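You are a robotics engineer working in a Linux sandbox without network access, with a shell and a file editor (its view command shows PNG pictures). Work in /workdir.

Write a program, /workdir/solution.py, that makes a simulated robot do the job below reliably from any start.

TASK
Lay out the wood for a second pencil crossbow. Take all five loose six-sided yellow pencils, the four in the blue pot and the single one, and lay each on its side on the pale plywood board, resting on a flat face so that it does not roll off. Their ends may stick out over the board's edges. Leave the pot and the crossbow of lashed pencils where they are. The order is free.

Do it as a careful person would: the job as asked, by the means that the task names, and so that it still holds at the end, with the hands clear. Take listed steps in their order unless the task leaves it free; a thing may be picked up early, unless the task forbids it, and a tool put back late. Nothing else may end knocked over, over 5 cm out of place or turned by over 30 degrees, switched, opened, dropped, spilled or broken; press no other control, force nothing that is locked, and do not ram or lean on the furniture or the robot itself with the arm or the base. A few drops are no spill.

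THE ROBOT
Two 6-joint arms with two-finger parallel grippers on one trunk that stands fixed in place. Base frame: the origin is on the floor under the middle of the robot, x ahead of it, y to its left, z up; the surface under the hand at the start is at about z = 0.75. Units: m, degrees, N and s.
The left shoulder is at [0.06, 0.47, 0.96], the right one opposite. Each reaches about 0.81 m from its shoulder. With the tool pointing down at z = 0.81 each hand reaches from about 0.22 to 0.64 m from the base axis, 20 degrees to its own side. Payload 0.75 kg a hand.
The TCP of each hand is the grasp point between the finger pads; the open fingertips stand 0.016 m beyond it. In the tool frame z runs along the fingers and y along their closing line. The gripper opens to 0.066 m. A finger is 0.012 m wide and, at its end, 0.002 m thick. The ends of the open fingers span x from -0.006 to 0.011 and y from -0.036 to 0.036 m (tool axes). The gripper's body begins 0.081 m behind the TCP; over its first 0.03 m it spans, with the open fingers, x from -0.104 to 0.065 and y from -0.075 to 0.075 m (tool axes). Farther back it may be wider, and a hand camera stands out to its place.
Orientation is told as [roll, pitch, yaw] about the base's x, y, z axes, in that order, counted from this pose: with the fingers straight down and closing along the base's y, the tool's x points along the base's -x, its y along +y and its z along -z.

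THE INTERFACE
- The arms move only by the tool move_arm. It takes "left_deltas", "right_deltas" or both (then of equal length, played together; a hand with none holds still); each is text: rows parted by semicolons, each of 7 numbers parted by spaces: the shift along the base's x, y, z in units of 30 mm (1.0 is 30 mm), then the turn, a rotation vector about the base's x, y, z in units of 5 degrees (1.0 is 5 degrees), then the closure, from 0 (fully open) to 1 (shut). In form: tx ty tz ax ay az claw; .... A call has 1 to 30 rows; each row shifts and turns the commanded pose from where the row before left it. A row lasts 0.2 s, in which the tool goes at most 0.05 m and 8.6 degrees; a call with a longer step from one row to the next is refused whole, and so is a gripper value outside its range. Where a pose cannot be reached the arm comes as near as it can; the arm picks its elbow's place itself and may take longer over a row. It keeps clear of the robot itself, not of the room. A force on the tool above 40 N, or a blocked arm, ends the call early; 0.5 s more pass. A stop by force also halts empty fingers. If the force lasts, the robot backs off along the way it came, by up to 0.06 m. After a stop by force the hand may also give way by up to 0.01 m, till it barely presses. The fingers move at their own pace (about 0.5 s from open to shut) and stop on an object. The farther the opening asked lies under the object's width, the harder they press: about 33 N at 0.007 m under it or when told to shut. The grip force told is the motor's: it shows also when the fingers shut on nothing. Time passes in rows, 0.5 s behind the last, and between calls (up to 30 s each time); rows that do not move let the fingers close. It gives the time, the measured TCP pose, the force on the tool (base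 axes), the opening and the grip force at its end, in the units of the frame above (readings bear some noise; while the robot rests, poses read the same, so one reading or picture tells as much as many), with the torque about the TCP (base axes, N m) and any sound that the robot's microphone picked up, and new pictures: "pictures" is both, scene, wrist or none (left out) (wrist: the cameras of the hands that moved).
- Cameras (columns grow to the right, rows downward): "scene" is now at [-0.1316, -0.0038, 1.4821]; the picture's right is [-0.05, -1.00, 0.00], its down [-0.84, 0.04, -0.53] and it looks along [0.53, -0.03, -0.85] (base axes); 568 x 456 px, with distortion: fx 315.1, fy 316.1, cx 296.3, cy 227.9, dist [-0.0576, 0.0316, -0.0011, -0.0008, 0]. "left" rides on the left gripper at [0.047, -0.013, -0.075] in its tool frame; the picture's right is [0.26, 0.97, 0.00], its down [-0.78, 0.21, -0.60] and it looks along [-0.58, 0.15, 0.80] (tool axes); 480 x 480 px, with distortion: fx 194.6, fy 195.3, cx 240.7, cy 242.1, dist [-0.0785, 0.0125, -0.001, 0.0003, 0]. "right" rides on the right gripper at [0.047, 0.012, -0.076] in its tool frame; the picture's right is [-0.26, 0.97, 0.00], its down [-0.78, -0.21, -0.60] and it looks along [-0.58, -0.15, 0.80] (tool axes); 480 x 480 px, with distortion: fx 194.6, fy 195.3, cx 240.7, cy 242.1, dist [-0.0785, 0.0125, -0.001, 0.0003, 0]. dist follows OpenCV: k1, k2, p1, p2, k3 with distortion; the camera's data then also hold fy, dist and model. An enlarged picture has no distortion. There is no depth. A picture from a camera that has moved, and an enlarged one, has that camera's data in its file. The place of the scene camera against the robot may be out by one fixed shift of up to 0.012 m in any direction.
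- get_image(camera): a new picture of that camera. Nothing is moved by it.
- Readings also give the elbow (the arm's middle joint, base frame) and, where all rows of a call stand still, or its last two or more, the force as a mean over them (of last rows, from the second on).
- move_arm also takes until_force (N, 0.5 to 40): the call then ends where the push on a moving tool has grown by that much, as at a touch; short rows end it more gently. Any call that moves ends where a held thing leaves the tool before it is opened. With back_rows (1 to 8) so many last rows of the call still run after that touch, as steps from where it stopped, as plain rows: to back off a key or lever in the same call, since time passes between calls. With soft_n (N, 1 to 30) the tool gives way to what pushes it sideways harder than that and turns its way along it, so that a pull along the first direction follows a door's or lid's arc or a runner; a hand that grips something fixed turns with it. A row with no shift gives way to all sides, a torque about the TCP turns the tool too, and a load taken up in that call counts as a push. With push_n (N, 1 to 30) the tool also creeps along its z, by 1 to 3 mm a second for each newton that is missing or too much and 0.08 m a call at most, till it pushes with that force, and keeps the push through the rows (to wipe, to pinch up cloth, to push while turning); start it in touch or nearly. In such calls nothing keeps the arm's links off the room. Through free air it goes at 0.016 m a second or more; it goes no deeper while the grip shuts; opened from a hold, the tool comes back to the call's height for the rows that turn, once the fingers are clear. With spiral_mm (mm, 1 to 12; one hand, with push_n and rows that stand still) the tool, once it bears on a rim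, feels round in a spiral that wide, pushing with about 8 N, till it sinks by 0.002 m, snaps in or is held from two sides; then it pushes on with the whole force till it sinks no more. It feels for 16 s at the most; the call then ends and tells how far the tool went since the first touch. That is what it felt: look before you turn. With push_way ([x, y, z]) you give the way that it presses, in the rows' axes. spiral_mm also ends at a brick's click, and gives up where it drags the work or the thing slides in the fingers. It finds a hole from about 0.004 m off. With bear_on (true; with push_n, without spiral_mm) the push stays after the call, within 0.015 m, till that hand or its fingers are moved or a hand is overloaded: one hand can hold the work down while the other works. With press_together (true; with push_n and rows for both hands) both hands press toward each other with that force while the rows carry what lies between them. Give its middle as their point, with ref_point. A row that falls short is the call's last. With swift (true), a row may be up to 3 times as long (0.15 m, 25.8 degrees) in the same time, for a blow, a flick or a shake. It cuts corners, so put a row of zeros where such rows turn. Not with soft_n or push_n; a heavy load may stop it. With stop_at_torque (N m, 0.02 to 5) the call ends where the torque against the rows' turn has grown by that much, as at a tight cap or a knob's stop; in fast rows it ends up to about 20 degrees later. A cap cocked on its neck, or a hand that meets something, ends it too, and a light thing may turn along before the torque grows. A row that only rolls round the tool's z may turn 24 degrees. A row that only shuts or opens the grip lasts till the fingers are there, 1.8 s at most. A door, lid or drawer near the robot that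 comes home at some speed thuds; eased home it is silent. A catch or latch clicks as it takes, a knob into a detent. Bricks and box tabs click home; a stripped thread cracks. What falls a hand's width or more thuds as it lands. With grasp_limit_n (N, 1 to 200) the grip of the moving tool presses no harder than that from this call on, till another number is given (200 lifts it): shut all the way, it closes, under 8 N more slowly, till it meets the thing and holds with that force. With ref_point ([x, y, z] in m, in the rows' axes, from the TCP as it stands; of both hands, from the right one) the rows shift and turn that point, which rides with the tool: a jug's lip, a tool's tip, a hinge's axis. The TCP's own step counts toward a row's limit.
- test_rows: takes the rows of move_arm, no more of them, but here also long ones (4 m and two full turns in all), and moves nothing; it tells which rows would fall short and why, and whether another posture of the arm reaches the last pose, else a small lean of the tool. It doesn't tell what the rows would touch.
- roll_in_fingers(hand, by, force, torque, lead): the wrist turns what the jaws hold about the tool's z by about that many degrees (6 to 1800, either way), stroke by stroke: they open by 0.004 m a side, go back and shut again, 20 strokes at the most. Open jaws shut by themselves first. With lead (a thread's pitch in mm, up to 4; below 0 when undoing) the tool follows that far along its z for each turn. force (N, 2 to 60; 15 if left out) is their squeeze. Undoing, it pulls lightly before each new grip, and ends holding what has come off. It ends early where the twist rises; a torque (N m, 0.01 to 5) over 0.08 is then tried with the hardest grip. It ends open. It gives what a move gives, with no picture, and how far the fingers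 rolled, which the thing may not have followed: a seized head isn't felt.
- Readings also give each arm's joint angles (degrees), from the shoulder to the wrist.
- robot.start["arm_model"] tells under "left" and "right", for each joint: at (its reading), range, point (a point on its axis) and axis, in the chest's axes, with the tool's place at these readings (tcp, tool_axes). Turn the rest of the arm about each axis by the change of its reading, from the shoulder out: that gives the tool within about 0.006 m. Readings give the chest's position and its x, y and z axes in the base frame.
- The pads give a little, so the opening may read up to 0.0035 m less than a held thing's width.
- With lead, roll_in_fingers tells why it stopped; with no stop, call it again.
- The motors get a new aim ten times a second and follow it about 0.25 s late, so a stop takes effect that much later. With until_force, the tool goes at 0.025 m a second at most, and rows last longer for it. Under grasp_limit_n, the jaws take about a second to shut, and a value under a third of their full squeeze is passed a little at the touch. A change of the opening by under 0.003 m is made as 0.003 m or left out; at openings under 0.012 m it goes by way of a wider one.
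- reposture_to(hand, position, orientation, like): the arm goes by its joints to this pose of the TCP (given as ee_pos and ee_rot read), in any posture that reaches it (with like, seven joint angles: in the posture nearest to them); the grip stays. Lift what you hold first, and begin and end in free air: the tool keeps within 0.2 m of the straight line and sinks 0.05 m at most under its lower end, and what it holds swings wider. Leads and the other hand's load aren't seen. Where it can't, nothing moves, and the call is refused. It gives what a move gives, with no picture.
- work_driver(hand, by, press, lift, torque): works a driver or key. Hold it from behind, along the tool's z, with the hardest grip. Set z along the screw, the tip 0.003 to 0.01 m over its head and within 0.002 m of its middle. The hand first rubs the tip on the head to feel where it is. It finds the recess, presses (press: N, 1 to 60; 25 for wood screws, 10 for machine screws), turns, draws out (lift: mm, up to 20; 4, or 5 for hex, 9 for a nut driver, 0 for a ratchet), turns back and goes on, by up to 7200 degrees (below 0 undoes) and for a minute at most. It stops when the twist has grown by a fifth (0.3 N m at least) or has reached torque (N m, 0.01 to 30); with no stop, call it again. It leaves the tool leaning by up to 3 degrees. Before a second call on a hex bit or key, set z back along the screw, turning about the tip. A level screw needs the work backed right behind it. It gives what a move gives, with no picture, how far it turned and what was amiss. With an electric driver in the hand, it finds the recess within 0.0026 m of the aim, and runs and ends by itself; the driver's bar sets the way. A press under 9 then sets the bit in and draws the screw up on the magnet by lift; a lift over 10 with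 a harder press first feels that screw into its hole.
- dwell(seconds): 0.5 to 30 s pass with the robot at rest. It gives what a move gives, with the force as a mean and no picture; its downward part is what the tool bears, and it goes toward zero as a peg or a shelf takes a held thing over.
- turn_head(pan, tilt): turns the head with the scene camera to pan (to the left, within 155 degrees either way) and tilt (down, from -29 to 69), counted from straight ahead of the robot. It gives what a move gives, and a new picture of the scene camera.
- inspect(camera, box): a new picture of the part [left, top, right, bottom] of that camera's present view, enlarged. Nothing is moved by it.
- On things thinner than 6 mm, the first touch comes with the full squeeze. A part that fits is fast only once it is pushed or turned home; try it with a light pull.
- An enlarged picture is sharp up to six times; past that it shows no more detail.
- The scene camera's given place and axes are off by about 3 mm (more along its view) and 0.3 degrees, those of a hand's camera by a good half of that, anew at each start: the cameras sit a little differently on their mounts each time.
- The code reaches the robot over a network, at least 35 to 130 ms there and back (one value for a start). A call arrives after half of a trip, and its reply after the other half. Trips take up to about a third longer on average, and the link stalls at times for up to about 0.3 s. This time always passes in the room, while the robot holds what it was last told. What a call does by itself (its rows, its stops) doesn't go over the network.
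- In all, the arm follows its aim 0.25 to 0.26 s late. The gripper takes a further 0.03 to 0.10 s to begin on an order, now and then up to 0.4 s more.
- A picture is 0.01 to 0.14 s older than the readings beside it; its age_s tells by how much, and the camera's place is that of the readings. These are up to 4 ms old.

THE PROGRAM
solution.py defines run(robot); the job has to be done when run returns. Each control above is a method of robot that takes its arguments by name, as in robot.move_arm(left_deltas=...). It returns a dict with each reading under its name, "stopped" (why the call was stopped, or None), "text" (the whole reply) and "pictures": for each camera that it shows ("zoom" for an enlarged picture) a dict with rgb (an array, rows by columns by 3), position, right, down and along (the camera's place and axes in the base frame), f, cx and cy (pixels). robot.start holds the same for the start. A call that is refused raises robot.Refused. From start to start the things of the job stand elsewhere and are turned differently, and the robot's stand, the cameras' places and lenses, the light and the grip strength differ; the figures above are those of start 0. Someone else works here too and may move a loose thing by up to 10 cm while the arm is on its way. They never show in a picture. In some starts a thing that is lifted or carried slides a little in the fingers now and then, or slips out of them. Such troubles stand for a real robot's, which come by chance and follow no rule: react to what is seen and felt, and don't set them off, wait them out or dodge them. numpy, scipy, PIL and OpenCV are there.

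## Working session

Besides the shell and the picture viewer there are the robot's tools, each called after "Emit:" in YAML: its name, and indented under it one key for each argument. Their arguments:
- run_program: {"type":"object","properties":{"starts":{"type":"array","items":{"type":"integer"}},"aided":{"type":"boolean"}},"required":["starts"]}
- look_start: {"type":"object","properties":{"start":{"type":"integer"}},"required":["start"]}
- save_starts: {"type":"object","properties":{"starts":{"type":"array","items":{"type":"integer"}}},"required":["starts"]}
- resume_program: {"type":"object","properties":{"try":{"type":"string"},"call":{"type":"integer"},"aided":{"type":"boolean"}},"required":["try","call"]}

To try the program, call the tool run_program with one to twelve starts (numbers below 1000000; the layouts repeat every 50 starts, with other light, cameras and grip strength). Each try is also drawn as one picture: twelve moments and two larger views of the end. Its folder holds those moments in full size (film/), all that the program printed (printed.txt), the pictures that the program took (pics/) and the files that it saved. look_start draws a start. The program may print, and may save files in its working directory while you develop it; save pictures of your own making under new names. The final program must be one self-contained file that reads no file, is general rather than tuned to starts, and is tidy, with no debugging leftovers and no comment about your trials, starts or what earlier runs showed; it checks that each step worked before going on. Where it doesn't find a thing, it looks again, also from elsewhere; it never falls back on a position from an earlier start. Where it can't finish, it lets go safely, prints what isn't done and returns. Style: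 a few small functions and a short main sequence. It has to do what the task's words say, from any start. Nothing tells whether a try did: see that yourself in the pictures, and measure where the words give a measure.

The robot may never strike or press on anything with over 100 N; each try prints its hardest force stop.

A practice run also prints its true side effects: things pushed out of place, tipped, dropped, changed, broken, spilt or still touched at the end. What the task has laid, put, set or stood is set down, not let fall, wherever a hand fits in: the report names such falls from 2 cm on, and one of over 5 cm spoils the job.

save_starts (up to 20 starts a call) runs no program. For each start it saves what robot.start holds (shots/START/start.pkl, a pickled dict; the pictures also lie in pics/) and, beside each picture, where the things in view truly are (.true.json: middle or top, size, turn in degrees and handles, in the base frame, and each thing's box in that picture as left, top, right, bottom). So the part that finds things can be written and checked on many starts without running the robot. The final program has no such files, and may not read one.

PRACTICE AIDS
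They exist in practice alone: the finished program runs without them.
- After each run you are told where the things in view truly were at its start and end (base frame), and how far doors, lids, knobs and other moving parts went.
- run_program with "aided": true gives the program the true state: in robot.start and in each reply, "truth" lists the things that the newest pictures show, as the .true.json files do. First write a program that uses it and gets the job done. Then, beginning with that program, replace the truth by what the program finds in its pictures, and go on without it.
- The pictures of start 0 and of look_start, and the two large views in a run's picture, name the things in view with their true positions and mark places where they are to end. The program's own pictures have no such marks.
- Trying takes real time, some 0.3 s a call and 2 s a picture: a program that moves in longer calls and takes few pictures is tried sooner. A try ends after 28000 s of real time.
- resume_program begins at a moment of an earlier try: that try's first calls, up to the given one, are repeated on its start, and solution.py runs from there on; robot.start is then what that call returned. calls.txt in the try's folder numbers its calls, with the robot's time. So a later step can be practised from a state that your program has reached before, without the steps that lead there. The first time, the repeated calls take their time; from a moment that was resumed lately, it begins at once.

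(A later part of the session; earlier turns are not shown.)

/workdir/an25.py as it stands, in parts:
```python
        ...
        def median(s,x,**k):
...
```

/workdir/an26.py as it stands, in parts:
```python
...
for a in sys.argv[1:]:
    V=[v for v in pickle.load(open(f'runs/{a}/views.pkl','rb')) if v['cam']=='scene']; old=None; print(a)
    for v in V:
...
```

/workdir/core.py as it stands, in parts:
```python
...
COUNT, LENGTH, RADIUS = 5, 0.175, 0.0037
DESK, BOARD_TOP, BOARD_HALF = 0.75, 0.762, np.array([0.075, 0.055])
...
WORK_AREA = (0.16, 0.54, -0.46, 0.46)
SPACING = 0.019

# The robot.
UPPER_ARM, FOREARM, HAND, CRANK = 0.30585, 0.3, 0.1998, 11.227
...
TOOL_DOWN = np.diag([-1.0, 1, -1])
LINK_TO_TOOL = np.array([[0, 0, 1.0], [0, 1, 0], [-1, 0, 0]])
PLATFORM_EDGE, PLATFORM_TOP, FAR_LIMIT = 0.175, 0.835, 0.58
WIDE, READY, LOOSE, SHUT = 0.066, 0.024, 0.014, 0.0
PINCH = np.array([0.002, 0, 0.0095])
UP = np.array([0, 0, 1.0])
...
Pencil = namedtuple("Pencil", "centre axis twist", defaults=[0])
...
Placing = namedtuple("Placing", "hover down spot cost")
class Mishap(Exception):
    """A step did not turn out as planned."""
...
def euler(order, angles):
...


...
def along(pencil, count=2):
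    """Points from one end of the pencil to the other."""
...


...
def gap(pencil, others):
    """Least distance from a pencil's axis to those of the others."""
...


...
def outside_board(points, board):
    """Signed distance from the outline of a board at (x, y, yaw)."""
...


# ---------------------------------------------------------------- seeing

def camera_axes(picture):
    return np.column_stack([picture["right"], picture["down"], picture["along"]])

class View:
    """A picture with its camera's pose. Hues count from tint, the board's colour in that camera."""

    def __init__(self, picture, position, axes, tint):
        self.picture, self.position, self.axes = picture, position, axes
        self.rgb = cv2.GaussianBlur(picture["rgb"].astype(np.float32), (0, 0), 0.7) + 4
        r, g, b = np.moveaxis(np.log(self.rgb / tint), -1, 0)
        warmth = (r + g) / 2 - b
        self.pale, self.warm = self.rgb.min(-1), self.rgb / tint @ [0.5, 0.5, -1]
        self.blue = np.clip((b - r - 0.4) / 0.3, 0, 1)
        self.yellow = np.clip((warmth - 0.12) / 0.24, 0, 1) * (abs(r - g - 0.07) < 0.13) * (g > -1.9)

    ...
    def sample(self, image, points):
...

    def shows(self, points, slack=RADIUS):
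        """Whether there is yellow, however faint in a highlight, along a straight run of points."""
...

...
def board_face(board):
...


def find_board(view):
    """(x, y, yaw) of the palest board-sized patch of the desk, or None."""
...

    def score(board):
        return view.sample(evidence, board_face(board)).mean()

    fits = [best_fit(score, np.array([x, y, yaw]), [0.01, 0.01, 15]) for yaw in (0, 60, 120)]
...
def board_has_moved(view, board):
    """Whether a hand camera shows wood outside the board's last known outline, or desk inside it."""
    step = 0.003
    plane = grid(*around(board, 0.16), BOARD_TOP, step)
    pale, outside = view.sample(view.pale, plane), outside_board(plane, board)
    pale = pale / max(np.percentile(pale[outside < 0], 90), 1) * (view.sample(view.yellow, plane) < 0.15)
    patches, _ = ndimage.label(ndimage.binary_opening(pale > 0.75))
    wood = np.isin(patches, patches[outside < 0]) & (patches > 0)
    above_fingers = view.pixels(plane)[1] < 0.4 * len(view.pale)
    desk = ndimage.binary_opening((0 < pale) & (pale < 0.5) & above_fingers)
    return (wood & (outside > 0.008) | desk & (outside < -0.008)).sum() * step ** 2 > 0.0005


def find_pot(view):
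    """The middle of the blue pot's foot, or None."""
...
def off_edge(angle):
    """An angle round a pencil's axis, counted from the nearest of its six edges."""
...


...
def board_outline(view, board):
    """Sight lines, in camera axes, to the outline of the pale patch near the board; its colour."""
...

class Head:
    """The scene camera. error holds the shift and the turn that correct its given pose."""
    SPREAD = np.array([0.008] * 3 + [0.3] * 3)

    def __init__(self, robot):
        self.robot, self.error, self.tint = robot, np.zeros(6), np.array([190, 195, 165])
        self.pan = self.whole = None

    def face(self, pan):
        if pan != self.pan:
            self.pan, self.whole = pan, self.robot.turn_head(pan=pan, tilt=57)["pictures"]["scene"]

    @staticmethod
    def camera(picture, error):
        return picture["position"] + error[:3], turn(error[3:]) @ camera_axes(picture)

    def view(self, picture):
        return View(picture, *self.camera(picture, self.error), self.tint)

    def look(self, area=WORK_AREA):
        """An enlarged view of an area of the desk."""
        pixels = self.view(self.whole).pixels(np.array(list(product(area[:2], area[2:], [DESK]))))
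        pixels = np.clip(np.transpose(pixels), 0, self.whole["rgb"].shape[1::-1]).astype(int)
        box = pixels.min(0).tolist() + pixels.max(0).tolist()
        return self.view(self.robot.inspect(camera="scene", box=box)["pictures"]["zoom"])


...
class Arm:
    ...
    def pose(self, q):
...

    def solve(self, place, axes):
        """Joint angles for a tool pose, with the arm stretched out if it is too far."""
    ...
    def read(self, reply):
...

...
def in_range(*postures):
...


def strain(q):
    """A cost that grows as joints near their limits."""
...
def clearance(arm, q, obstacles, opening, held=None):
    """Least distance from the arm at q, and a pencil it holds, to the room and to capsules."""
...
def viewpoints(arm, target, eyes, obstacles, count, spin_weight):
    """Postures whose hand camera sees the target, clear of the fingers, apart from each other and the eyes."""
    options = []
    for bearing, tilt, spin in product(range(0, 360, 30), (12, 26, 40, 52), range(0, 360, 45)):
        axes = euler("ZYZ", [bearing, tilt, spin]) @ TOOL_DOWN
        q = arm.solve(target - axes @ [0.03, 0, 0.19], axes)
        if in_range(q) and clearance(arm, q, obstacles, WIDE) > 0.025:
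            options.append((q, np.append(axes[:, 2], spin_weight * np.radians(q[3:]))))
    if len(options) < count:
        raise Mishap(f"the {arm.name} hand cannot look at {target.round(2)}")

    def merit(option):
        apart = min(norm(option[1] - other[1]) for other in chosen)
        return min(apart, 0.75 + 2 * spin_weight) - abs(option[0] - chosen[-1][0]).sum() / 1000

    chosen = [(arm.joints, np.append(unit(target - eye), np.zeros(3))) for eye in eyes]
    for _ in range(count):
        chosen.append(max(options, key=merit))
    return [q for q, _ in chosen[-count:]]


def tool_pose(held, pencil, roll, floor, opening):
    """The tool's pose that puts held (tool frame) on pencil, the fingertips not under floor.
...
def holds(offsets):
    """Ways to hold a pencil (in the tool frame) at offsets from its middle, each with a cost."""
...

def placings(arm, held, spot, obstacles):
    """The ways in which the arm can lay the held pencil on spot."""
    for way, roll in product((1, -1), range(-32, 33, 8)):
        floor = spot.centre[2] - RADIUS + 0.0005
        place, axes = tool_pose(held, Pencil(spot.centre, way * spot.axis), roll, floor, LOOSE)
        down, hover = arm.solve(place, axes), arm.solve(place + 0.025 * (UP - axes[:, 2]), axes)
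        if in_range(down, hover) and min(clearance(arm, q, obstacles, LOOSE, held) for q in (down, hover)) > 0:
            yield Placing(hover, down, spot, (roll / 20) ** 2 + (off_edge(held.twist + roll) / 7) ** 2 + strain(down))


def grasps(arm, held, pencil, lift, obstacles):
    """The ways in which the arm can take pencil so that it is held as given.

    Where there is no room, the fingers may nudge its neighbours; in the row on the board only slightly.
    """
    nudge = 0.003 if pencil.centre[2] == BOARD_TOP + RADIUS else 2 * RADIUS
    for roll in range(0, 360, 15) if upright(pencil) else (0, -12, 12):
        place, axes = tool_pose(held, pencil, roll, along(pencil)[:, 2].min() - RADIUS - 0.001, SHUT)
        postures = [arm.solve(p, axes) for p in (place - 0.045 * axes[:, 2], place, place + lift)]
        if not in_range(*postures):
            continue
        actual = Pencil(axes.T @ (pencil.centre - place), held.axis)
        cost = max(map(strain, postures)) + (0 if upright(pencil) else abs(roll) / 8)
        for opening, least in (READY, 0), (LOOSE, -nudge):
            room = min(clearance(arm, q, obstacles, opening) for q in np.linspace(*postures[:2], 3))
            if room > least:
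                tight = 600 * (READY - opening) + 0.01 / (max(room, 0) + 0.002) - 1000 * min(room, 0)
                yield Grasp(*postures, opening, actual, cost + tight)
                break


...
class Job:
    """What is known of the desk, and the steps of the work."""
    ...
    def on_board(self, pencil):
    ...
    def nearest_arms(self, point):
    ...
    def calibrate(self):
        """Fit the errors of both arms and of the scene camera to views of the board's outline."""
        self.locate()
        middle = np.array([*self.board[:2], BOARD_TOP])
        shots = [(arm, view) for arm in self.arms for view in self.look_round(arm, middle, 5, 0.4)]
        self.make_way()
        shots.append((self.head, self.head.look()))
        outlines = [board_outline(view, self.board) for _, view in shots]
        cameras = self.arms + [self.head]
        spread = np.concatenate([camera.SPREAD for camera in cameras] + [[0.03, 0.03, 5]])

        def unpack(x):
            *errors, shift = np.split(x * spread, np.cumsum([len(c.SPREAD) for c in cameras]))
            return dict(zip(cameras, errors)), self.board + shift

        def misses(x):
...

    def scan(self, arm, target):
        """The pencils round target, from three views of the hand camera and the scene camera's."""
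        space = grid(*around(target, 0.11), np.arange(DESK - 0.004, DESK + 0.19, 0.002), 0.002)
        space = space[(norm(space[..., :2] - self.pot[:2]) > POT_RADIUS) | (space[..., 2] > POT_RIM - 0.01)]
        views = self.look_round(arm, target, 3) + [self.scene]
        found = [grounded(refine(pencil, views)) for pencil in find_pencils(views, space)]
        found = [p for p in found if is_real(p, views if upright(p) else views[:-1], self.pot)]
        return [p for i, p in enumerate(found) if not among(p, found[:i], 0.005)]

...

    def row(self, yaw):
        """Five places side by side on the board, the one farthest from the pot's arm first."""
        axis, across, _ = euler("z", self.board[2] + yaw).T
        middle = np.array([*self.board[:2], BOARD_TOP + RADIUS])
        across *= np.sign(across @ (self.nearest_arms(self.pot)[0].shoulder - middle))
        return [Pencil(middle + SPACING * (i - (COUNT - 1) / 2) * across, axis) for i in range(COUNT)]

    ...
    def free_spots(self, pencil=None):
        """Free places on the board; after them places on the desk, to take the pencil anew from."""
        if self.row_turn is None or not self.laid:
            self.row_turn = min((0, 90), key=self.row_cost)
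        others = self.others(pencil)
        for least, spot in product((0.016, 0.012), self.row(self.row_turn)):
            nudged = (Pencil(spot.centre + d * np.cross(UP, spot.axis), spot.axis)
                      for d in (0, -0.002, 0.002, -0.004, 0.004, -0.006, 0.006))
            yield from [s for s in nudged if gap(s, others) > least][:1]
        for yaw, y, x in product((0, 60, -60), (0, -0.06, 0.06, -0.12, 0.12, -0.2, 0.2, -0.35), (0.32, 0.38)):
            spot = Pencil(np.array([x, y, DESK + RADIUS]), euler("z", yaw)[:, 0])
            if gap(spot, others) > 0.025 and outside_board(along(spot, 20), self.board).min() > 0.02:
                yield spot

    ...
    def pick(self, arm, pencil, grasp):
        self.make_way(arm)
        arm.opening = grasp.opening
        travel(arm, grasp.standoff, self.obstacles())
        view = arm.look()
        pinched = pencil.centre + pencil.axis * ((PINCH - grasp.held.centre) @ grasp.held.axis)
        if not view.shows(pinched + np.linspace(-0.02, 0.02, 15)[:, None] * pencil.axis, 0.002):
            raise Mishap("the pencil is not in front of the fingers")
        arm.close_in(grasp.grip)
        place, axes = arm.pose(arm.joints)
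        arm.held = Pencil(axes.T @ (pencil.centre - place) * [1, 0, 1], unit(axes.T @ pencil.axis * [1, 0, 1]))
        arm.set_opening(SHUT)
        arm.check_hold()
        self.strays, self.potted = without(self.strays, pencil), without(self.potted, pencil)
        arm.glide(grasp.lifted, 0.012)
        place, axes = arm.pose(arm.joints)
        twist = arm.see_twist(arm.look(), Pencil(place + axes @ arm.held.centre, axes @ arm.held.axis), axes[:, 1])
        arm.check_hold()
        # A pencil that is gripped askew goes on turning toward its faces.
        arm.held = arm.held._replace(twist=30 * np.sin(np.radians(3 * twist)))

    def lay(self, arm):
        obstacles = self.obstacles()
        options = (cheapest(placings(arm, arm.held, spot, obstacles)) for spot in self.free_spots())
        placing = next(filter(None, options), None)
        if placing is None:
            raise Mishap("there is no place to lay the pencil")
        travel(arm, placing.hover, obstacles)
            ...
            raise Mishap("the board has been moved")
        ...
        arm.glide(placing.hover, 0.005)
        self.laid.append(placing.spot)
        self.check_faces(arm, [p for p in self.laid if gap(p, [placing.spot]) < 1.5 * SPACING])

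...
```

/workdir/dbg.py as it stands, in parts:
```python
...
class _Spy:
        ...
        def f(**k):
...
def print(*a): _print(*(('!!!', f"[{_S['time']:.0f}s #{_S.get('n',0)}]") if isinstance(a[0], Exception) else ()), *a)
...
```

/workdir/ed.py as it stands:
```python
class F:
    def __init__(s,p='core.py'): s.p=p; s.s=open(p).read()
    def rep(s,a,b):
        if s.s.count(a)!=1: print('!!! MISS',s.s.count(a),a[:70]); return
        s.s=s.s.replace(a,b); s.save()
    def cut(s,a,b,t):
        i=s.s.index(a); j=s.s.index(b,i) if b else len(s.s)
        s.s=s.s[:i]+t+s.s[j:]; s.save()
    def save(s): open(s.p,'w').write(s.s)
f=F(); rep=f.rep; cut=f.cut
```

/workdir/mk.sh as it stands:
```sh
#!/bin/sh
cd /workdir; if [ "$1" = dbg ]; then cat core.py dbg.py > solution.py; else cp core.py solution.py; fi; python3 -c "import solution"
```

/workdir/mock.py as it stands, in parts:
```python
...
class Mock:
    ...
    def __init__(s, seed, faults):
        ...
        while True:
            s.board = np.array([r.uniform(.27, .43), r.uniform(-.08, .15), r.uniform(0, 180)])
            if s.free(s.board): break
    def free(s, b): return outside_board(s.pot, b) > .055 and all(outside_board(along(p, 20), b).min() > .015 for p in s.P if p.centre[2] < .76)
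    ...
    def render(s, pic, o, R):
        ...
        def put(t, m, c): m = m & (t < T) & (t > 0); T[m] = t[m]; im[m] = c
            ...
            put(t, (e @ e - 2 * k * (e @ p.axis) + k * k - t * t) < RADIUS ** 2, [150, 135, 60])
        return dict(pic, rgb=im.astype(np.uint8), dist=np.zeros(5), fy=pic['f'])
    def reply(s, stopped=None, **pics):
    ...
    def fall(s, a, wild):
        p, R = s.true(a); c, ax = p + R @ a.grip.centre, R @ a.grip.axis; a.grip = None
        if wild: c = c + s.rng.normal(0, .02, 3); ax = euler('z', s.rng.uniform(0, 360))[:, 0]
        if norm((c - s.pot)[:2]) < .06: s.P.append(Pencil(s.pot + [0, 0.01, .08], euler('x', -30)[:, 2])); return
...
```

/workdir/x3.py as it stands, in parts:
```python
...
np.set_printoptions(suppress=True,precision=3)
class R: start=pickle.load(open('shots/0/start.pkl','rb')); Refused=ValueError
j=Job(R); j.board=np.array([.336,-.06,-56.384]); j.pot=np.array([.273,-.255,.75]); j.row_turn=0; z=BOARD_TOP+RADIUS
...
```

```bash
cd /workdir && cat > e1.py <<'E'
from ed import *
rep('''SPACING = 0.019
''','''SPACING = 0.019
ROW = SPACING * (np.arange(COUNT) - (COUNT - 1) / 2)
''')
rep('''PLATFORM_EDGE, PLATFORM_TOP, FAR_LIMIT = 0.175, 0.835, 0.58''','''PLATFORM_EDGE, PLATFORM_TOP, SHADOW_EDGE, FAR_LIMIT = 0.175, 0.835, 0.21, 0.58''')
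rep('''

# ---------------------------------------------------------------- seeing
''','''

def in_sight(points, eye, margin=0.0):
    """Whether points are neither hidden from the eye by the robot's platform nor in its shadow."""
    x, z = points[..., 0] - margin, points[..., 2]
    at_top = x + (eye[0] - x) * np.maximum(PLATFORM_TOP - z, 0) / (eye[2] - z)
    return (x >= SHADOW_EDGE) & (at_top > PLATFORM_EDGE)


# ---------------------------------------------------------------- seeing
''')
rep('''    def score(board):
        return view.sample(evidence, board_face(board)).mean()
''','''    def score(board):  # of equal fits the nearest wins: the platform may hide the board's near edge
        return view.sample(evidence, board_face(board)).mean() * (1.5 - board[0])
''')
rep('''(view.sample(view.yellow, plane) < 0.15)
    patches''','''(view.sample(view.yellow, plane) < 0.15)
    pale *= in_sight(plane, view.position, 0.015)
    patches''')
rep('''    options = []
    for bearing, tilt, spin in product(range(0, 360, 30), (12, 26, 40, 52), range(0, 360, 45)):
        axes = euler("ZYZ", [bearing, tilt, spin]) @ TOOL_DOWN
        q = arm.solve(target - axes @ [0.03, 0, 0.19], axes)
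        if in_range(q) and clearance(arm, q, obstacles, WIDE) > 0.025:
''','''    options, near_side = [], np.array([max(target[0] - 0.09, SHADOW_EDGE), *target[1:]])
    for bearing, tilt, spin in product(range(0, 360, 30), (12, 26, 40, 52), range(0, 360, 45)):
        axes = euler("ZYZ", [bearing, tilt, spin]) @ TOOL_DOWN
        place = target - axes @ [0.03, 0, 0.19]
        q, eye = arm.solve(place, axes), place + axes @ arm.mount[0]
        if in_range(q) and in_sight(near_side, eye) and clearance(arm, q, obstacles, WIDE) > 0.025:
''')
cut('''def placings(''','''def grasps(''','''def placings(arm, held, spot, obstacles):
    """The ways in which the arm can lay the held pencil on spot; those that brush a neighbour cost most."""
    for way, roll in product((1, -1), range(-32, 33, 8)):
        floor = spot.centre[2] - RADIUS + 0.0005
        place, axes = tool_pose(held, Pencil(spot.centre, way * spot.axis), roll, floor, LOOSE)
        down, hover = arm.solve(place, axes), arm.solve(place + 0.025 * (UP - axes[:, 2]), axes)
        if not in_range(down, hover):
            continue
        room = min(clearance(arm, q, obstacles, LOOSE, held) for q in (down, hover))
        if room > -RADIUS:
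            cost = (roll / 20) ** 2 + (off_edge(held.twist + roll) / 7) ** 2 + strain(down)
            yield Placing(hover, down, spot, cost + (20 - 5000 * room if room < 0 else 0))


''')
cut('''        outlines = [board_outline(''','''    def scan(''','''        outlines, tints = zip(*(board_outline(view, self.board) for _, view in shots))
        errors, misfits = fit_cameras(shots, outlines, self.board)
        if misfits > self.mishaps // 2:
            raise Mishap("the views of the board do not agree")
        for camera, error in errors.items():
            camera.error = error
            camera.tint = np.median([tint for shot, tint in zip(shots, tints) if shot[0] is camera], axis=0)
        self.calibrated = True

''')
rep('''class Head:
''','''def fit_cameras(shots, outlines, board):
    """The cameras' errors that make all outlines match one board; the number of views that still don't."""
    cameras = list(dict.fromkeys(camera for camera, _ in shots))
    spread = np.concatenate([camera.SPREAD for camera in cameras] + [[0.03, 0.03, 5]])

    def errors(x):
        return dict(zip(cameras, np.split(x * spread, np.cumsum([len(c.SPREAD) for c in cameras]))))

    def traces(x):
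        for (camera, view), rays in zip(shots, outlines):
            position, axes = camera.camera(view.picture, errors(x)[camera])
            rays = rays @ axes.T
            yield position + rays * (BOARD_TOP - position[2]) / rays[:, 2:], position

    def misses(x):
        return [outside_board(points, board + (x * spread)[-3:]) for points, _ in traces(x)]

    best = np.zeros(len(spread))
    for scale in (0.02, 0.008, 0.003, 0.0007):
        best = least_squares(lambda x: np.append(np.arctan(np.concatenate(misses(x)) / scale), x), best).x
        outlines = [rays[in_sight(*trace, 0.015)] for rays, trace in zip(outlines, traces(best))]
    return errors(best), sum((abs(miss) < 0.0012).sum() <= len(miss) / 2 for miss in misses(best))


class Head:
''')
cut('''    def row(self, yaw):''','''        for yaw, y, x in product((0, 60, -60)''','''    def spot(self, yaw, offset):
        """A place on the board, offset from its middle toward the pot's arm and slid away from the platform."""
        axis, across, _ = euler("z", (self.board[2] + yaw + 90) % 180 - 90).T
        centre = np.array([*self.board[:2], BOARD_TOP + RADIUS])
        centre += offset * across * np.sign(across @ (self.nearest_arms(self.pot)[0].shoulder - centre))
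        shaded = LENGTH / 2 - (centre[0] - SHADOW_EDGE) / max(axis[0], 0.01)
        return Pencil(centre + np.clip(shaded, 0, 0.028) * axis, axis)

    def row_cost(self, yaw):
        """How awkward a row at this angle to the board is to lay and to see."""
        arm, obstacles = self.nearest_arms(self.pot)[0], self.obstacles()
        row = [self.spot(yaw, offset) for offset in ROW]
        shaded = max((along(spot, 20)[:, 0] < SHADOW_EDGE + 0.012).mean() for spot in row)
        return max(min((cost + placing.cost for held, cost in holds([0.055])
                        for placing in placings(arm, held, spot, obstacles)), default=50)
                   for spot in row[1::3]) + yaw / 90 + 100 * shaded ** 3

    def free_spots(self, pencil=None):
        """Free places on the board, tight ones last; then places on the desk, to take the pencil anew from."""
        if self.row_turn is None or not self.laid:
            self.row_turn = min((0, 90), key=self.row_cost)
        others = self.others(pencil)

        def room(spot):
            return min(gap(spot, others), RADIUS - outside_board(spot.centre, self.board), 0.0165)

        nudges = list(product((0, -2, 2), sorted(np.linspace(-0.01, 0.01, 21), key=abs)))
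        row = [max((self.spot(self.row_turn + skew, offset + shift) for skew, shift in nudges), key=room)
               for offset in ROW]
        yield from (spot for spot in sorted(row, key=room, reverse=True) if room(spot) > 3 * RADIUS)
''')
rep('''        self.laid.append(placing.spot)
''','''        if not self.on_board(placing.spot):
            raise Mishap("the pencil has been put down on the desk, to be taken anew")
        self.laid.append(placing.spot)
''')
E
python3 e1.py
cat > an28.py <<'E'
"""replay every calibration of a run with the present code"""
import pickle, sys, time, numpy as np, core
from core import *
np.set_printoptions(suppress=True,precision=2,linewidth=200)
def replay(a):
    V=pickle.load(open(f'runs/{a}/views.pkl','rb')); s=''.join(v['cam'][0] for v in V)
    import re
    for m in re.finditer('(?=slllllrrrrrs)',s):
        U=V[m.start():m.start()+12]
        class R: start=pickle.load(open('shots/0/start.pkl','rb')); Refused=ValueError
        j=Job(R); W=[View(v['picture'],v['position'],v['axes'],v['tint']) for v in U]
        for arm in j.arms:
            v=[v for v in U if v['cam']==arm.name][0]; p,ax=arm.pose(v['picture']['joints']); arm.mount=ax.T@(v['position']-p),ax.T@v['axes']
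        j.locate=lambda: setattr(j,'board',find_board(W[0])); j.make_way=lambda:0
        j.look_round=lambda arm,*a: [w for w,v in zip(W,U) if v['cam']==arm.name]; j.head.look=lambda *a: W[11]
        t=time.time()
        try: j.calibrate()
        except Mishap as m: print(a,m); continue
        print(a,j.arms[0].error[:6],j.arms[1].error[:6],j.head.error[:3]*1000,find_board(j.head.view(W[11].picture))*[1000,1000,1],round(time.time()-t,1))
for a in sys.argv[1:]: replay(a)
E
timeout 550 python3 an28.py 016_start678 016_start20 016_start52022 016_start1021; grep -A2 calib runs/016_start{20,1021}/log.txt | cut -c1-150
```

```text
016_start678 [-0.36  0.01 -0.48  0.34 -2.04 -1.  ] [ 0.5   0.28 -0.52 -1.14 -3.47  1.93] [ 9.57 -5.34 -3.87] [261.89 -19.86  87.25] 1.8
016_start678 the views of the board do not agree
016_start678 the views of the board do not agree
016_start678 the views of the board do not agree
016_start678 [-0.2   0.04 -0.64  0.34 -2.08 -0.95] [ 0.44 -0.14  0.23 -1.09 -3.72  1.78] [ 8.81 -6.73 -3.73] [260.95 -21.89  87.22] 1.9
016_start678 the views of the board do not agree
016_start678 the views of the board do not agree
016_start678 [-0.03 -0.02 -0.51  0.39 -2.06 -0.96] [ 0.65  0.19 -0.05 -1.12 -3.46  2.05] [ 7.2  -6.61 -3.56] [258.98 -21.84  87.16] 1.8
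016_start678 the views of the board do not agree
016_start20 the views of the board do not agree
016_start20 the views of the board do not agree
016_start20 [-0.12 -0.14 -0.07  0.01 -0.05 -2.37] [-0.49  0.07  0.2   1.43 -0.75  1.02] [ 7.16 -4.53 -6.38] [284.84 -15.13  42.31] 1.9
016_start52022 [ 1.34 -0.69  0.55 -1.85 -1.63  2.47] [ 0.42  0.21 -0.12 -2.23  1.3  -0.38] [-3.72 -5.41 -3.56] [304.47  15.78  32.55] 1.8
016_start1021 [-0.09 -0.28  0.1   2.88 -1.37  0.82] [-0.15  0.04  0.3  -2.53  2.14  1.64] [ 3.25 -7.34 -1.54] [363.64  89.66 117.58] 1.6
runs/016_start20/log.txt:[430s #122] calib 
runs/016_start20/log.txt-   left [-0.1  -0.14 -0.07  0.01 -0.03 -2.27] [-2.  -0.1 -2.3] [-0.4   0.06  0.01] 
runs/016_start20/log.txt-   right [-0.46  0.08  0.2   1.43 -0.73  0.98] [-1.1  1.3  0.2] [-0.14 -0.13 -0.01] [ 7.5 -3.6 -6.8] [-0.3   0.06  0.26] cpu 
--
runs/016_start1021/log.txt:[134s #40] calib 
runs/016_start1021/log.txt-   left [-0.09 -0.28  0.09  2.88 -1.38  0.79] [ 1.3 -1.6 -2.8] [ 0.06 -0.13  0.01] 
runs/016_start1021/log.txt-   right [-0.17  0.02  0.35 -2.53  2.11  1.63] [ 1.3  0.4 -2.9] [-0.1  -0.12  0.  ] [ 3.  -6.5 -1.5] [-0.27  0.08 -0.39] cp
```

```bash
cd /workdir && cat > x4.py <<'E'
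import pickle, numpy as np
from core import *
np.set_printoptions(suppress=True,precision=4)
V=pickle.load(open('runs/016_start678/views.pkl','rb'))
h=Head(None)
for e in ([0,0,0],[.009,-.006,-.0038]):
    h.error[:3]=e; w=h.view(V[11]['picture']); b=find_board(w); print(b,find_pot(w))
    xs=np.arange(.19,.33,.004); print(*[f'{x*1000:.0f}:{p:.0f}' for x,p in zip(xs,w.sample(w.pale,np.array([[x,b[1],BOARD_TOP] for x in xs])))])
cv2.imwrite('/tmp/a.jpg',V[11]['picture']['rgb'][...,::-1])
E
python3 x4.py; cat runs/016_start678/printed.txt | tail -12 | cut -c1-300
```

```text
[ 0.2527 -0.0141 87.0694] [ 0.2688 -0.2448  0.75  ]
190:53 194:53 198:52 202:51 206:51 210:52 214:106 218:136 222:142 226:149 230:154 234:152 238:155 242:150 246:151 250:155 254:155 258:155 262:153 266:152 270:155 274:152 278:154 282:150 286:153 290:151 294:152 298:150 302:154 306:123 310:65 314:70 318:69 322:73 326:70
[ 0.2595 -0.0198 86.7915] [ 0.2757 -0.2492  0.75  ]
190:52 194:54 198:53 202:53 206:52 210:51 214:51 218:56 222:123 226:137 230:144 234:149 238:155 242:152 246:154 250:149 254:153 258:155 262:155 266:155 270:152 274:153 278:155 282:152 286:153 290:150 294:153 298:151 302:151 306:150 310:153 314:96 318:65 322:69 326:71
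  ret = ret.dtype.type(ret / rcount)
!!! [148s #44] the views of the board do not agree
!!! [290s #82] the views of the board do not agree
!!! [418s #119] the views of the board do not agree
!!! [555s #156] the views of the board do not agree
!!! [678s #191] the views of the board do not agree
!!! [816s #229] the views of the board do not agree
!!! [954s #267] the views of the board do not agree
!!! [1077s #302] the views of the board do not agree
!!! [1214s #340] the views of the board do not agree
Not done: 0 of the five pencils have been laid on the board.
real 1003 sim 1214.2
```

View /tmp/a.jpg

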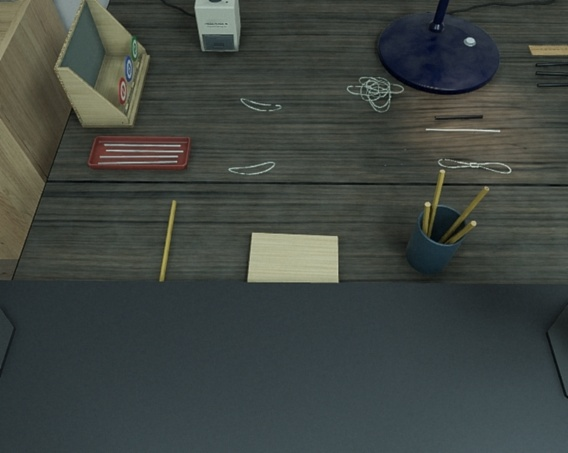

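```bash
cd /workdir && python3 - <<'E'
from ed import *
rep('in_sight(*trace, 0.015)','in_sight(*trace, 0.02)')
rep('in_sight(plane, view.position, 0.015)','in_sight(plane, view.position, 0.02)')
s=open('core.py').read().replace("    return errors(best), sum(","    print('   board',(board+(best*spread)[-3:])*[1000,1000,1],*[f\"{np.median(abs(m))*1000 if len(m) else 99:.1f}/{len(m)}{'' if in_sight(np.array([max(board[0]-.09,.21),0,BOARD_TOP]),v.position) else 'X'}\" for m,(c,v) in zip(misses(best),shots)])\n    return errors(best), sum(")
import os; os.makedirs('/tmp/t',exist_ok=True); open('/tmp/t/core.py','w').write(s); open('/tmp/t/an28.py','w').write(open('an28.py').read())
E
timeout 550 python3 /tmp/t/an28.py 016_start678 016_start20
```

```text
   board [260.83 -19.72  87.91] 0.2/80 0.2/79 0.4/117X 0.3/116X 0.2/79 0.1/83 0.1/81 0.2/70 0.4/106X 0.1/78 0.2/79
016_start678 [-0.37  0.01 -0.48  0.34 -2.04 -1.  ] [ 0.49  0.27 -0.51 -1.14 -3.48  1.91] [ 9.66 -5.28 -4.05] [262.   -19.79  87.22] 2.0
   board [258.24 -21.76  87.59] 0.3/116X 0.3/112X 0.2/75 0.2/76 0.2/80 0.1/77 0.1/78 0.1/78 99.0/0X 0.1/75 0.1/78
016_start678 the views of the board do not agree
   board [259.96 -20.74  87.75] 0.2/78 0.5/117 0.3/117 0.2/78 0.3/78 0.1/77 0.2/77 0.1/74 99.0/0X 0.4/108X 0.1/78
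016_start678 the views of the board do not agree
   board [258.65 -21.33  87.77] 0.3/117 0.3/116X 0.2/78 0.1/77 0.2/77 0.1/79 0.2/78 0.2/83 0.1/75 99.0/0X 0.1/78
016_start678 the views of the board do not agree
   board [259.97 -21.76  87.83] 0.1/80 0.3/118 0.2/78 0.1/78 0.2/79 0.1/80 0.4/105X 0.4/109X 0.2/80 0.2/78 0.1/78
016_start678 [-0.22  0.04 -0.64  0.34 -2.08 -0.96] [ 0.42 -0.14  0.23 -1.09 -3.73  1.75] [ 8.96 -6.65 -3.97] [261.13 -21.84  87.19] 1.9
   board [260.21 -21.45  87.67] 0.3/118X 0.3/115X 0.2/78 0.1/77 0.2/77 0.1/79 0.1/79 0.1/82 0.1/76 99.0/0X 0.2/78
016_start678 the views of the board do not agree
   board [259.6  -21.77  87.8 ] 0.4/119 0.3/116X 0.2/78 0.2/78 0.1/78 0.1/79 0.1/78 0.1/83 0.1/75 99.0/0X 0.1/78
016_start678 the views of the board do not agree
   board [257.94 -21.72  87.7 ] 0.1/80 0.4/116 0.2/77 0.2/77 0.2/77 0.1/79 0.2/69X 0.2/71X 0.1/79 0.2/77 0.1/78
016_start678 [-0.05 -0.02 -0.52  0.39 -2.06 -0.98] [ 0.64  0.18 -0.05 -1.12 -3.46  2.03] [ 7.32 -6.52 -3.79] [259.12 -21.8   87.08] 1.8
   board [259.55 -21.06  87.8 ] 0.4/119 0.2/116X 0.2/78 0.2/78 0.3/78 0.1/78 0.1/79 0.1/83 0.1/75 99.0/0X 0.2/78
016_start678 the views of the board do not agree
   board [285.59 -14.53  42.08] 0.2/74 0.2/86 0.2/74 0.3/74 0.3/76 0.2/73 0.1/74 0.1/77 99.0/0X 0.2/87 0.1/76
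016_start20 the views of the board do not agree
   board [285.31 -13.75  42.25] 0.2/81 0.3/75 0.2/74 0.1/80 0.2/74 0.2/76 0.1/75 0.2/78 99.0/0X 0.2/77 0.1/76
016_start20 the views of the board do not agree
   board [284.6  -15.14  42.2 ] 0.2/74 0.3/73 0.2/80 0.2/81 0.3/75 0.2/78 0.3/77 0.2/77 0.3/73 0.1/74 0.1/76
016_start20 [-0.11 -0.13 -0.08  0.01 -0.05 -2.4 ] [-0.49  0.07  0.2   1.43 -0.74  1.06] [ 7.   -4.29 -6.39] [284.79 -15.14  42.24] 2.0
```

```bash
cd /workdir && cat > x5.py <<'E'
import pickle, numpy as np
from core import *
np.set_printoptions(suppress=True,precision=4)
V=pickle.load(open('runs/016_start678/views.pkl','rb'))
class R: start=pickle.load(open('shots/0/start.pkl','rb')); Refused=ValueError
j=Job(R); A={a.name:a for a in j.arms}; A['scene']=j.head
for arm in j.arms:
    v=[v for v in V if v['cam']==arm.name][0]; p,ax=arm.pose(v['picture']['joints']); arm.mount=ax.T@(v['position']-p),ax.T@v['axes']
U=V[1:48]; W=[View(v['picture'],v['position'],v['axes'],v['tint']) for v in U]; b=np.array([.2527,-.0141,87.07])
shots=[(A[v['cam']],w) for v,w in zip(U,W)]; O=[board_outline(w,b)[0] for w in W]
E,n=fit_cameras(shots,O,b); print(n,*E.values(),sep='\n')
L=[]
for (c,w) in shots:
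    v=View(w.picture,*c.camera(w.picture,E[c]),c.tint); xs=np.arange(.18,.34,.0005); p=v.sample(v.pale,np.array([[x,-.02,BOARD_TOP] for x in xs]))
    on=xs[p>.6*p.max()]
    if v.position[0]<.2 and p.max()>90: print(v.position,on[[0,-1]]); L.append((v.position[0],v.position[2],on[0]))
L=np.array(L); f=lambda e:(e[0]+(e[0]-L[:,0])*(e[1]-BOARD_TOP)/(L[:,1]-e[1])-L[:,2])
r=least_squares(f,[.175,.835],loss='soft_l1',f_scale=.002); print(r.x,f(r.x))
E
timeout 500 python3 x5.py 2>&1 | tail -40
```

```text
3
[-0.2323  0.0378 -0.5245  0.3388 -2.0488 -1.0035  0.0019 -0.0007 -0.0027
 -0.0045 -0.1036  0.004 ]
[ 0.5046  0.0959 -0.0992 -1.0654 -3.6422  1.9058 -0.0003 -0.0005 -0.0032
  0.0759  0.0135  0.0079]
[ 0.0102 -0.0064 -0.0035 -0.2268  0.0081  0.3962]
[0.128  0.1592 0.922 ] [0.236 0.316]
[0.1315 0.1707 0.9133] [0.237  0.3155]
[ 0.1647 -0.1014  1.0034] [0.218 0.315]
[0.1206 0.0903 0.9806] [0.227  0.3155]
[0.1008 0.0999 0.9544] [0.242 0.315]
[-0.1203 -0.0063  1.4796] [0.222  0.3155]
[-0.1203 -0.0063  1.4796] [0.222  0.3155]
[0.1322 0.1711 0.9122] [0.2375 0.3155]
[0.1291 0.16   0.9206] [0.236  0.3165]
[ 0.1122 -0.0847  0.9791] [0.226 0.315]
[-0.1203 -0.0063  1.4796] [0.222  0.3155]
[-0.1203 -0.0063  1.4796] [0.222  0.3155]
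[0.1318 0.1583 0.9224] [0.2325 0.3155]
[0.1343 0.1707 0.9131] [0.2345 0.315 ]
[ 0.1684 -0.1012  1.0029] [0.2195 0.3155]
[ 0.1007 -0.0062  0.9805] [0.2315 0.315 ]
[0.1057 0.0977 0.9561] [0.2385 0.315 ]
[-0.1203 -0.0063  1.4796] [0.222  0.3155]
[-0.1203 -0.0063  1.4796] [0.222  0.3155]
[0.13   0.1589 0.923 ] [0.2335 0.316 ]
[0.1326 0.1712 0.9112] [0.238 0.316]
[ 0.1668 -0.102   1.0034] [0.218  0.3155]
[ 0.1145 -0.0839  0.9811] [0.225 0.315]
[-0.1203 -0.0063  1.4796] [0.222  0.3155]
[0.2043 0.8078] [-0.0011 -0.0011 -0.0044 -0.0005 -0.0054  0.0044  0.0044 -0.0015 -0.0012
  0.0029  0.0044  0.0044  0.0008  0.0003 -0.0067  0.0003 -0.0037  0.0044
  0.0044  0.0004 -0.0019 -0.0049  0.0031  0.0044]
```

```bash
cd /workdir && python3 - <<'E'
from ed import *
rep('''    x, z = points[..., 0] - margin, points[..., 2]
''','''    x, z = points[..., 0], points[..., 2]
''')
rep('return (x >= SHADOW_EDGE) & (at_top > PLATFORM_EDGE)','return (x >= SHADOW_EDGE + margin) & (at_top > PLATFORM_EDGE + margin)')
m=F('mock.py')
m.rep("s.board = np.array([r.uniform(.27, .43), r.uniform(-.08, .15), r.uniform(0, 180)])\n            if s.free(s.board): break","s.board = np.array([r.uniform(.23, float(os.environ.get('XMAX', .43))), r.uniform(-.08, .15), r.uniform(0, 180)])\n            if s.free(s.board) and board_face(s.board)[..., 0].min() > .18: break")
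m.rep("        return dict(pic, rgb=im","        t = (PLATFORM_TOP - o[2]) / dz; put(t, o[0] + t * d[..., 0] < .178, [50, 55, 60])\n        return dict(pic, rgb=im")
m.rep("        if wild: c = c +","        if not wild: c = c + s.rng.normal(0, float(os.environ.get('NOISE', 0)), 3) * [1, 1, 0]\n        if wild: c = c +")
E
XMAX=.28 NOISE=.002 timeout 560 python3 mock.py 0 30 | cut -c1-330
```

```text
0 on=5 pot [ 0.27 -0.2 ] board [ 0.26 -0.01 87.45] sim 507 cpu 20 worst 0.0036 right@248 | 
1 on=5 pot [ 0.37 -0.25] board [ 0.27  0.03 49.33] sim 525 cpu 20 worst 0.0036 right@331 | 
2 on=5 pot [ 0.37 -0.15] board [  0.28   0.03 124.88] sim 549 cpu 20 worst 0.0025 right@374 | 
3 on=5 pot [ 0.27 -0.25] board [  0.27   0.07 122.9 ] sim 488 cpu 19 worst 0.0033 right@315 | 
4 on=5 pot [ 0.32 -0.2 ] board [ 0.25 -0.03 93.98] sim 718 cpu 24 worst 0.0035 right@563 | the views of the board do not agree
5 on=5 pot [ 0.32 -0.25] board [  0.27  -0.03 161.18] sim 612 cpu 21 worst 0.0031 right@461 | 
6 on=5 pot [ 0.27 -0.15] board [ 0.26 -0.01 75.25] sim 515 cpu 20 worst 0.0002 right@334 | 
7 on=5 pot [ 0.32 -0.15] board [ 0.26  0.04 89.44] sim 531 cpu 19 worst -0.0306 right@11 | 
8 on=5 pot [ 0.37 -0.15] board [  0.26   0.02 109.32] sim 563 cpu 20 worst 0.0002 right@304 | 
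9 on=5 pot [ 0.27 -0.25] board [ 0.28  0.08 99.81] sim 492 cpu 19 worst 0.001 right@393 | 
10 on=5 pot [ 0.27 -0.2 ] board [ 0.27  0.1  61.11] sim 498 cpu 19 worst 0.003 right@260 | 
11 on=5 pot [ 0.37 -0.2 ] board [ 0.27 -0.05 84.07] sim 542 cpu 22 worst 0.0008 right@499 | 
12 on=5 pot [ 0.27 -0.15] board [  0.28   0.07 156.88] sim 513 cpu 20 worst 0.0025 right@472 | 
13 on=5 pot [ 0.32 -0.15] board [ 0.27 -0.01 13.31] sim 622 cpu 22 worst 0.003 right@492 | 
14 on=5 pot [ 0.32 -0.25] board [  0.28  -0.   135.83] sim 599 cpu 23 worst 0.0033 right@453 | 
15 on=5 pot [ 0.37 -0.2 ] board [  0.27  -0.06 112.31] sim 563 cpu 23 worst 0.0036 right@351 | 
16 on=5 pot [ 0.27 -0.25] board [  0.27  -0.05 175.41] sim 496 cpu 21 worst 0.0031 right@319 | 
17 on=5 pot [ 0.27 -0.25] board [  0.27   0.   178.39] sim 508 cpu 21 worst 0.0034 right@254 | 
18 on=5 pot [ 0.27 -0.25] board [ 0.26  0.05 69.79] sim 492 cpu 20 worst 0.0033 right@376 | 
19 on=5 pot [ 0.32 -0.25] board [ 0.25  0.07 97.83] sim 599 cpu 22 worst 0.003 right@358 | 
20 on=5 pot [ 0.32 -0.25] board [ 0.28 -0.06 26.06] sim 631 cpu 22 worst 0.0034 right@297 | 
21 on=5 pot [ 0.37 -0.15] board [ 0.24  0.09 89.53] sim 561 cpu 21 worst 0.0013 right@511 | 
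22 on=5 pot [ 0.32 -0.25] board [  0.27   0.05 106.34] sim 578 cpu 21 worst 0.0031 right@509 | 
23 on=5 pot [ 0.27 -0.25] board [ 0.27  0.03 42.  ] sim 511 cpu 20 worst 0.0032 right@330 | 
24 on=5 pot [ 0.32 -0.25] board [ 0.27 -0.06 83.78] sim 624 cpu 23 worst 0.0005 right@401 | 
25 on=5 pot [ 0.32 -0.2 ] board [  0.27   0.08 167.09] sim 594 cpu 22 worst 0.0003 right@281 | 
26 on=5 pot [ 0.27 -0.25] board [ 0.26 -0.02 82.98] sim 495 cpu 21 worst 0.0032 right@315 | 
27 on=5 pot [ 0.27 -0.25] board [ 0.28 -0.08 78.42] sim 510 cpu 22 worst -0.0329 right@11 | 
28 on=5 pot [ 0.32 -0.15] board [  0.28   0.15 162.07] sim 534 cpu 20 worst 0.0016 right@290 | 
29 on=5 pot [ 0.32 -0.25] board [  0.28   0.06 110.46] sim 586 cpu 21 worst 0.0033 right@514 | 
```

```bash
cd /workdir && cut -c1-230 runs/016_start1021/log.txt | sed -n '/#1[45][0-9]\] scan/,/#2[0-9][0-9]\] survey/p' | head -60; cat vw.py
```

```text
"""vw.py run n1 n2 ... : pictures (top) and yellow masks (bottom) -> /tmp/a.png"""
import pickle, sys, numpy as np, cv2
from core import *
ims=[]
for a in sys.argv[1:]:
    if not a.isdigit(): V=pickle.load(open(f'runs/{a}/views.pkl','rb')); continue
    v=min(V,key=lambda v:abs(v['n']-int(a))); w=View(v['picture'],v['position'],v['axes'],v['tint']); print(v['n'],v['cam'],v['position'].round(3))
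    ims.append(np.vstack([cv2.resize(x,(260,260),interpolation=cv2.INTER_AREA) for x in (v['picture']['rgb'],np.dstack([w.yellow*255,w.yellow*255,w.blue*255]).astype(np.uint8))]))
cv2.imwrite('/tmp/a.jpg',np.hstack(ims)[...,::-1])
```

```bash
cd /workdir && python3 -c "
import pickle; s=pickle.load(open('shots/7/start.pkl','rb')); print(s['right_ee_pos'],s['right_ee_rot'])"; grep -n '' runs/016_start1021/log.txt | cut -c1-230 | grep -B9 -A14 'not in front' | head -48; python3 vw.py 016_start1021 164 180 
```

```text
[0.4887, -0.3477, 0.9799] [-0.1, 0.6, 0.2]
39:[393s #141]    hover check False
40:[397s #143]    settle off [ 0.1 -0.6  1.6] F [-5.6, -14.7, 5.0] w 0.0062 q [  64.   46.   76.    6.   36. -146.]
41:[401s #147]    twist -29 w None None
42:[401s #148]    twist 29 w None None
43:[440s #161] scan cpu 0.5 
44:   [ 0.306 -0.179  0.841] lean 12.1  
45:   [ 0.304 -0.199  0.827] lean 34.2 
46:[440s #161] survey [  0.363   0.091 -62.371] [ 0.317 -0.21 ]  potted 2 strays [] laid [(-37.0, -2.0, 89), (-19.0, 3.0, 92), (0.0, 3.0, 89)]
47:[440s #161] choose right [ 0.306 -0.179  0.841] q [ 24.  25. 108.  59.  84.  49.] held [-70.4   0.   28.9] [ 0.97  0.   -0.26] cost 3.31 row 90 cpu 0.6
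48:!!! [455s #164] the pencil is not in front of the fingers
49:[490s #177] scan cpu 0.6 
50:   [ 0.306 -0.2    0.827] lean 35.1  
51:   [ 0.305 -0.178  0.841] lean 12.3 
52:[490s #177] survey [  0.363   0.091 -62.373] [ 0.317 -0.209]  potted 2 strays [] laid [(-37.0, -2.0, 89), (-19.0, 3.0, 92), (0.0, 3.0, 89)]
53:[490s #177] choose right [ 0.305 -0.178  0.841] q [ 25.  25. 107.  58.  85.  49.] held [-70.4  -0.   28.9] [ 0.97  0.   -0.26] cost 3.35 row 90 cpu 0.6
54:!!! [505s #180] the pencil is not in front of the fingers
55:[545s #195] scan cpu 0.6 
56:   [ 0.307 -0.201  0.826] lean 35.6  
57:   [ 0.307 -0.182  0.84 ] lean 14.9 
58:[545s #195] survey [  0.363   0.091 -62.38 ] [ 0.317 -0.21 ]  potted 2 strays [] laid [(-37.0, -2.0, 89), (-19.0, 3.0, 92), (0.0, 3.0, 89)]
59:[545s #195] choose right [ 0.307 -0.201  0.826] q [  77.   18.  152. -133.   71.  136.] held [74.4  0.  28.9] [-0.97  0.   -0.26] cost 7.67 row 90 cpu 0.6
60:[558s #200]    settle off [-0.6  1.2  0.6] F [-4.6, -8.2, 7.7] w 0.0237 q [  77.   18.  152. -133.   71.  136.]
61:[563s #204]    twist -9 w None None
62:[576s #207]    hover check False
63:[579s #209]    settle off [ 0.1 -0.2  0. ] F [-9.3, -18.4, 3.2] w 0.0059 q [  66.   44.   79.   -4.   41. -138.]
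64:[584s #213]    twist -28 w None None
65:[584s #214]    twist -23 w None None
66:[623s #227] scan cpu 0.5 
67:   [ 0.313 -0.183  0.841] lean 11.6 
68:[623s #227] survey [  0.363   0.091 -62.375] [ 0.321 -0.214]  potted 1 strays [] laid [(-37.0, -2.0, 89), (-19.0, 3.0, 92), (1.0, 2.0, 89), (20.0, -6.0, 91)]
164 right [ 0.376 -0.227  1.015]
180 right [ 0.378 -0.224  1.016]
```

View /tmp/a.jpg

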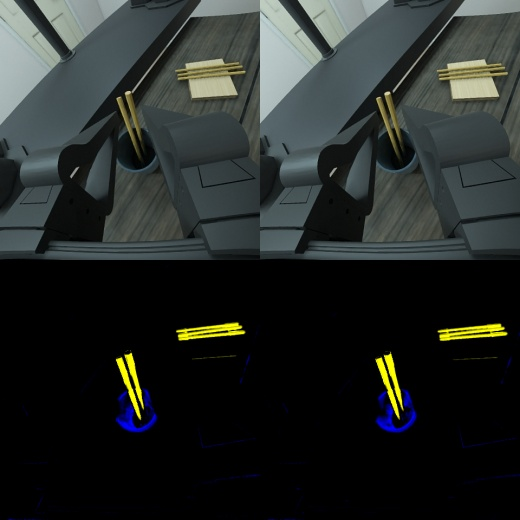

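```bash
cd /workdir && python3 - <<'E'
from ed import *
rep('''        pinched = pencil.centre + pencil.axis * ((PINCH - grasp.held.centre) @ grasp.held.axis)
        if not view.shows(pinched + np.linspace(-0.02, 0.02, 15)[:, None] * pencil.axis, 0.002):
''','''        stations = np.clip((PINCH - grasp.held.centre) @ grasp.held.axis, -0.06, 0.06) + np.linspace(-0.02, 0.02, 15)
        if not view.shows(pencil.centre + stations[:, None] * pencil.axis, 0.002):
''')
E
cp core.py core_v5.py; ./mk.sh dbg; NOISE=.004 timeout 400 python3 mock.py 30 42 | cut -c1-330
```

```text
30 on=5 pot [ 0.27 -0.2 ] board [ 0.28 -0.01 32.95] sim 550 cpu 20 worst 0.0036 right@406 | 
31 on=5 pot [ 0.32 -0.2 ] board [ 0.43  0.05 25.54] sim 581 cpu 21 worst 0.003 right@430 | 
32 on=5 pot [ 0.32 -0.25] board [ 0.42 -0.04 12.  ] sim 703 cpu 25 worst 0.0032 right@557 | 
33 on=5 pot [ 0.27 -0.25] board [ 0.31 -0.03 45.2 ] sim 472 cpu 19 worst 0.0032 right@363 | 
34 on=5 pot [ 0.37 -0.15] board [0.4  0.05 3.35] sim 547 cpu 22 worst 0.0025 right@508 | 
35 on=5 pot [ 0.37 -0.15] board [ 0.42  0.14 38.79] sim 542 cpu 20 worst 0.0034 right@343 | 
36 on=5 pot [ 0.37 -0.2 ] board [ 0.28  0.01 76.51] sim 530 cpu 21 worst 0.0036 right@328 | 
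37 on=5 pot [ 0.32 -0.25] board [ 0.4  -0.05 65.54] sim 605 cpu 22 worst 0.0031 right@462 | 
38 on=5 pot [ 0.32 -0.25] board [  0.3   -0.02 140.1 ] sim 610 cpu 21 worst 0.0033 right@458 | 
39 on=5 pot [ 0.37 -0.25] board [ 0.39  0.1  91.99] sim 527 cpu 20 worst 0.0033 right@458 | 
40 on=5 pot [ 0.37 -0.2 ] board [  0.3   -0.02 111.72] sim 548 cpu 19 worst 0.0035 right@355 | 
41 on=5 pot [ 0.27 -0.25] board [  0.28  -0.04 158.1 ] sim 490 cpu 19 worst 0.0033 right@309 | 
```

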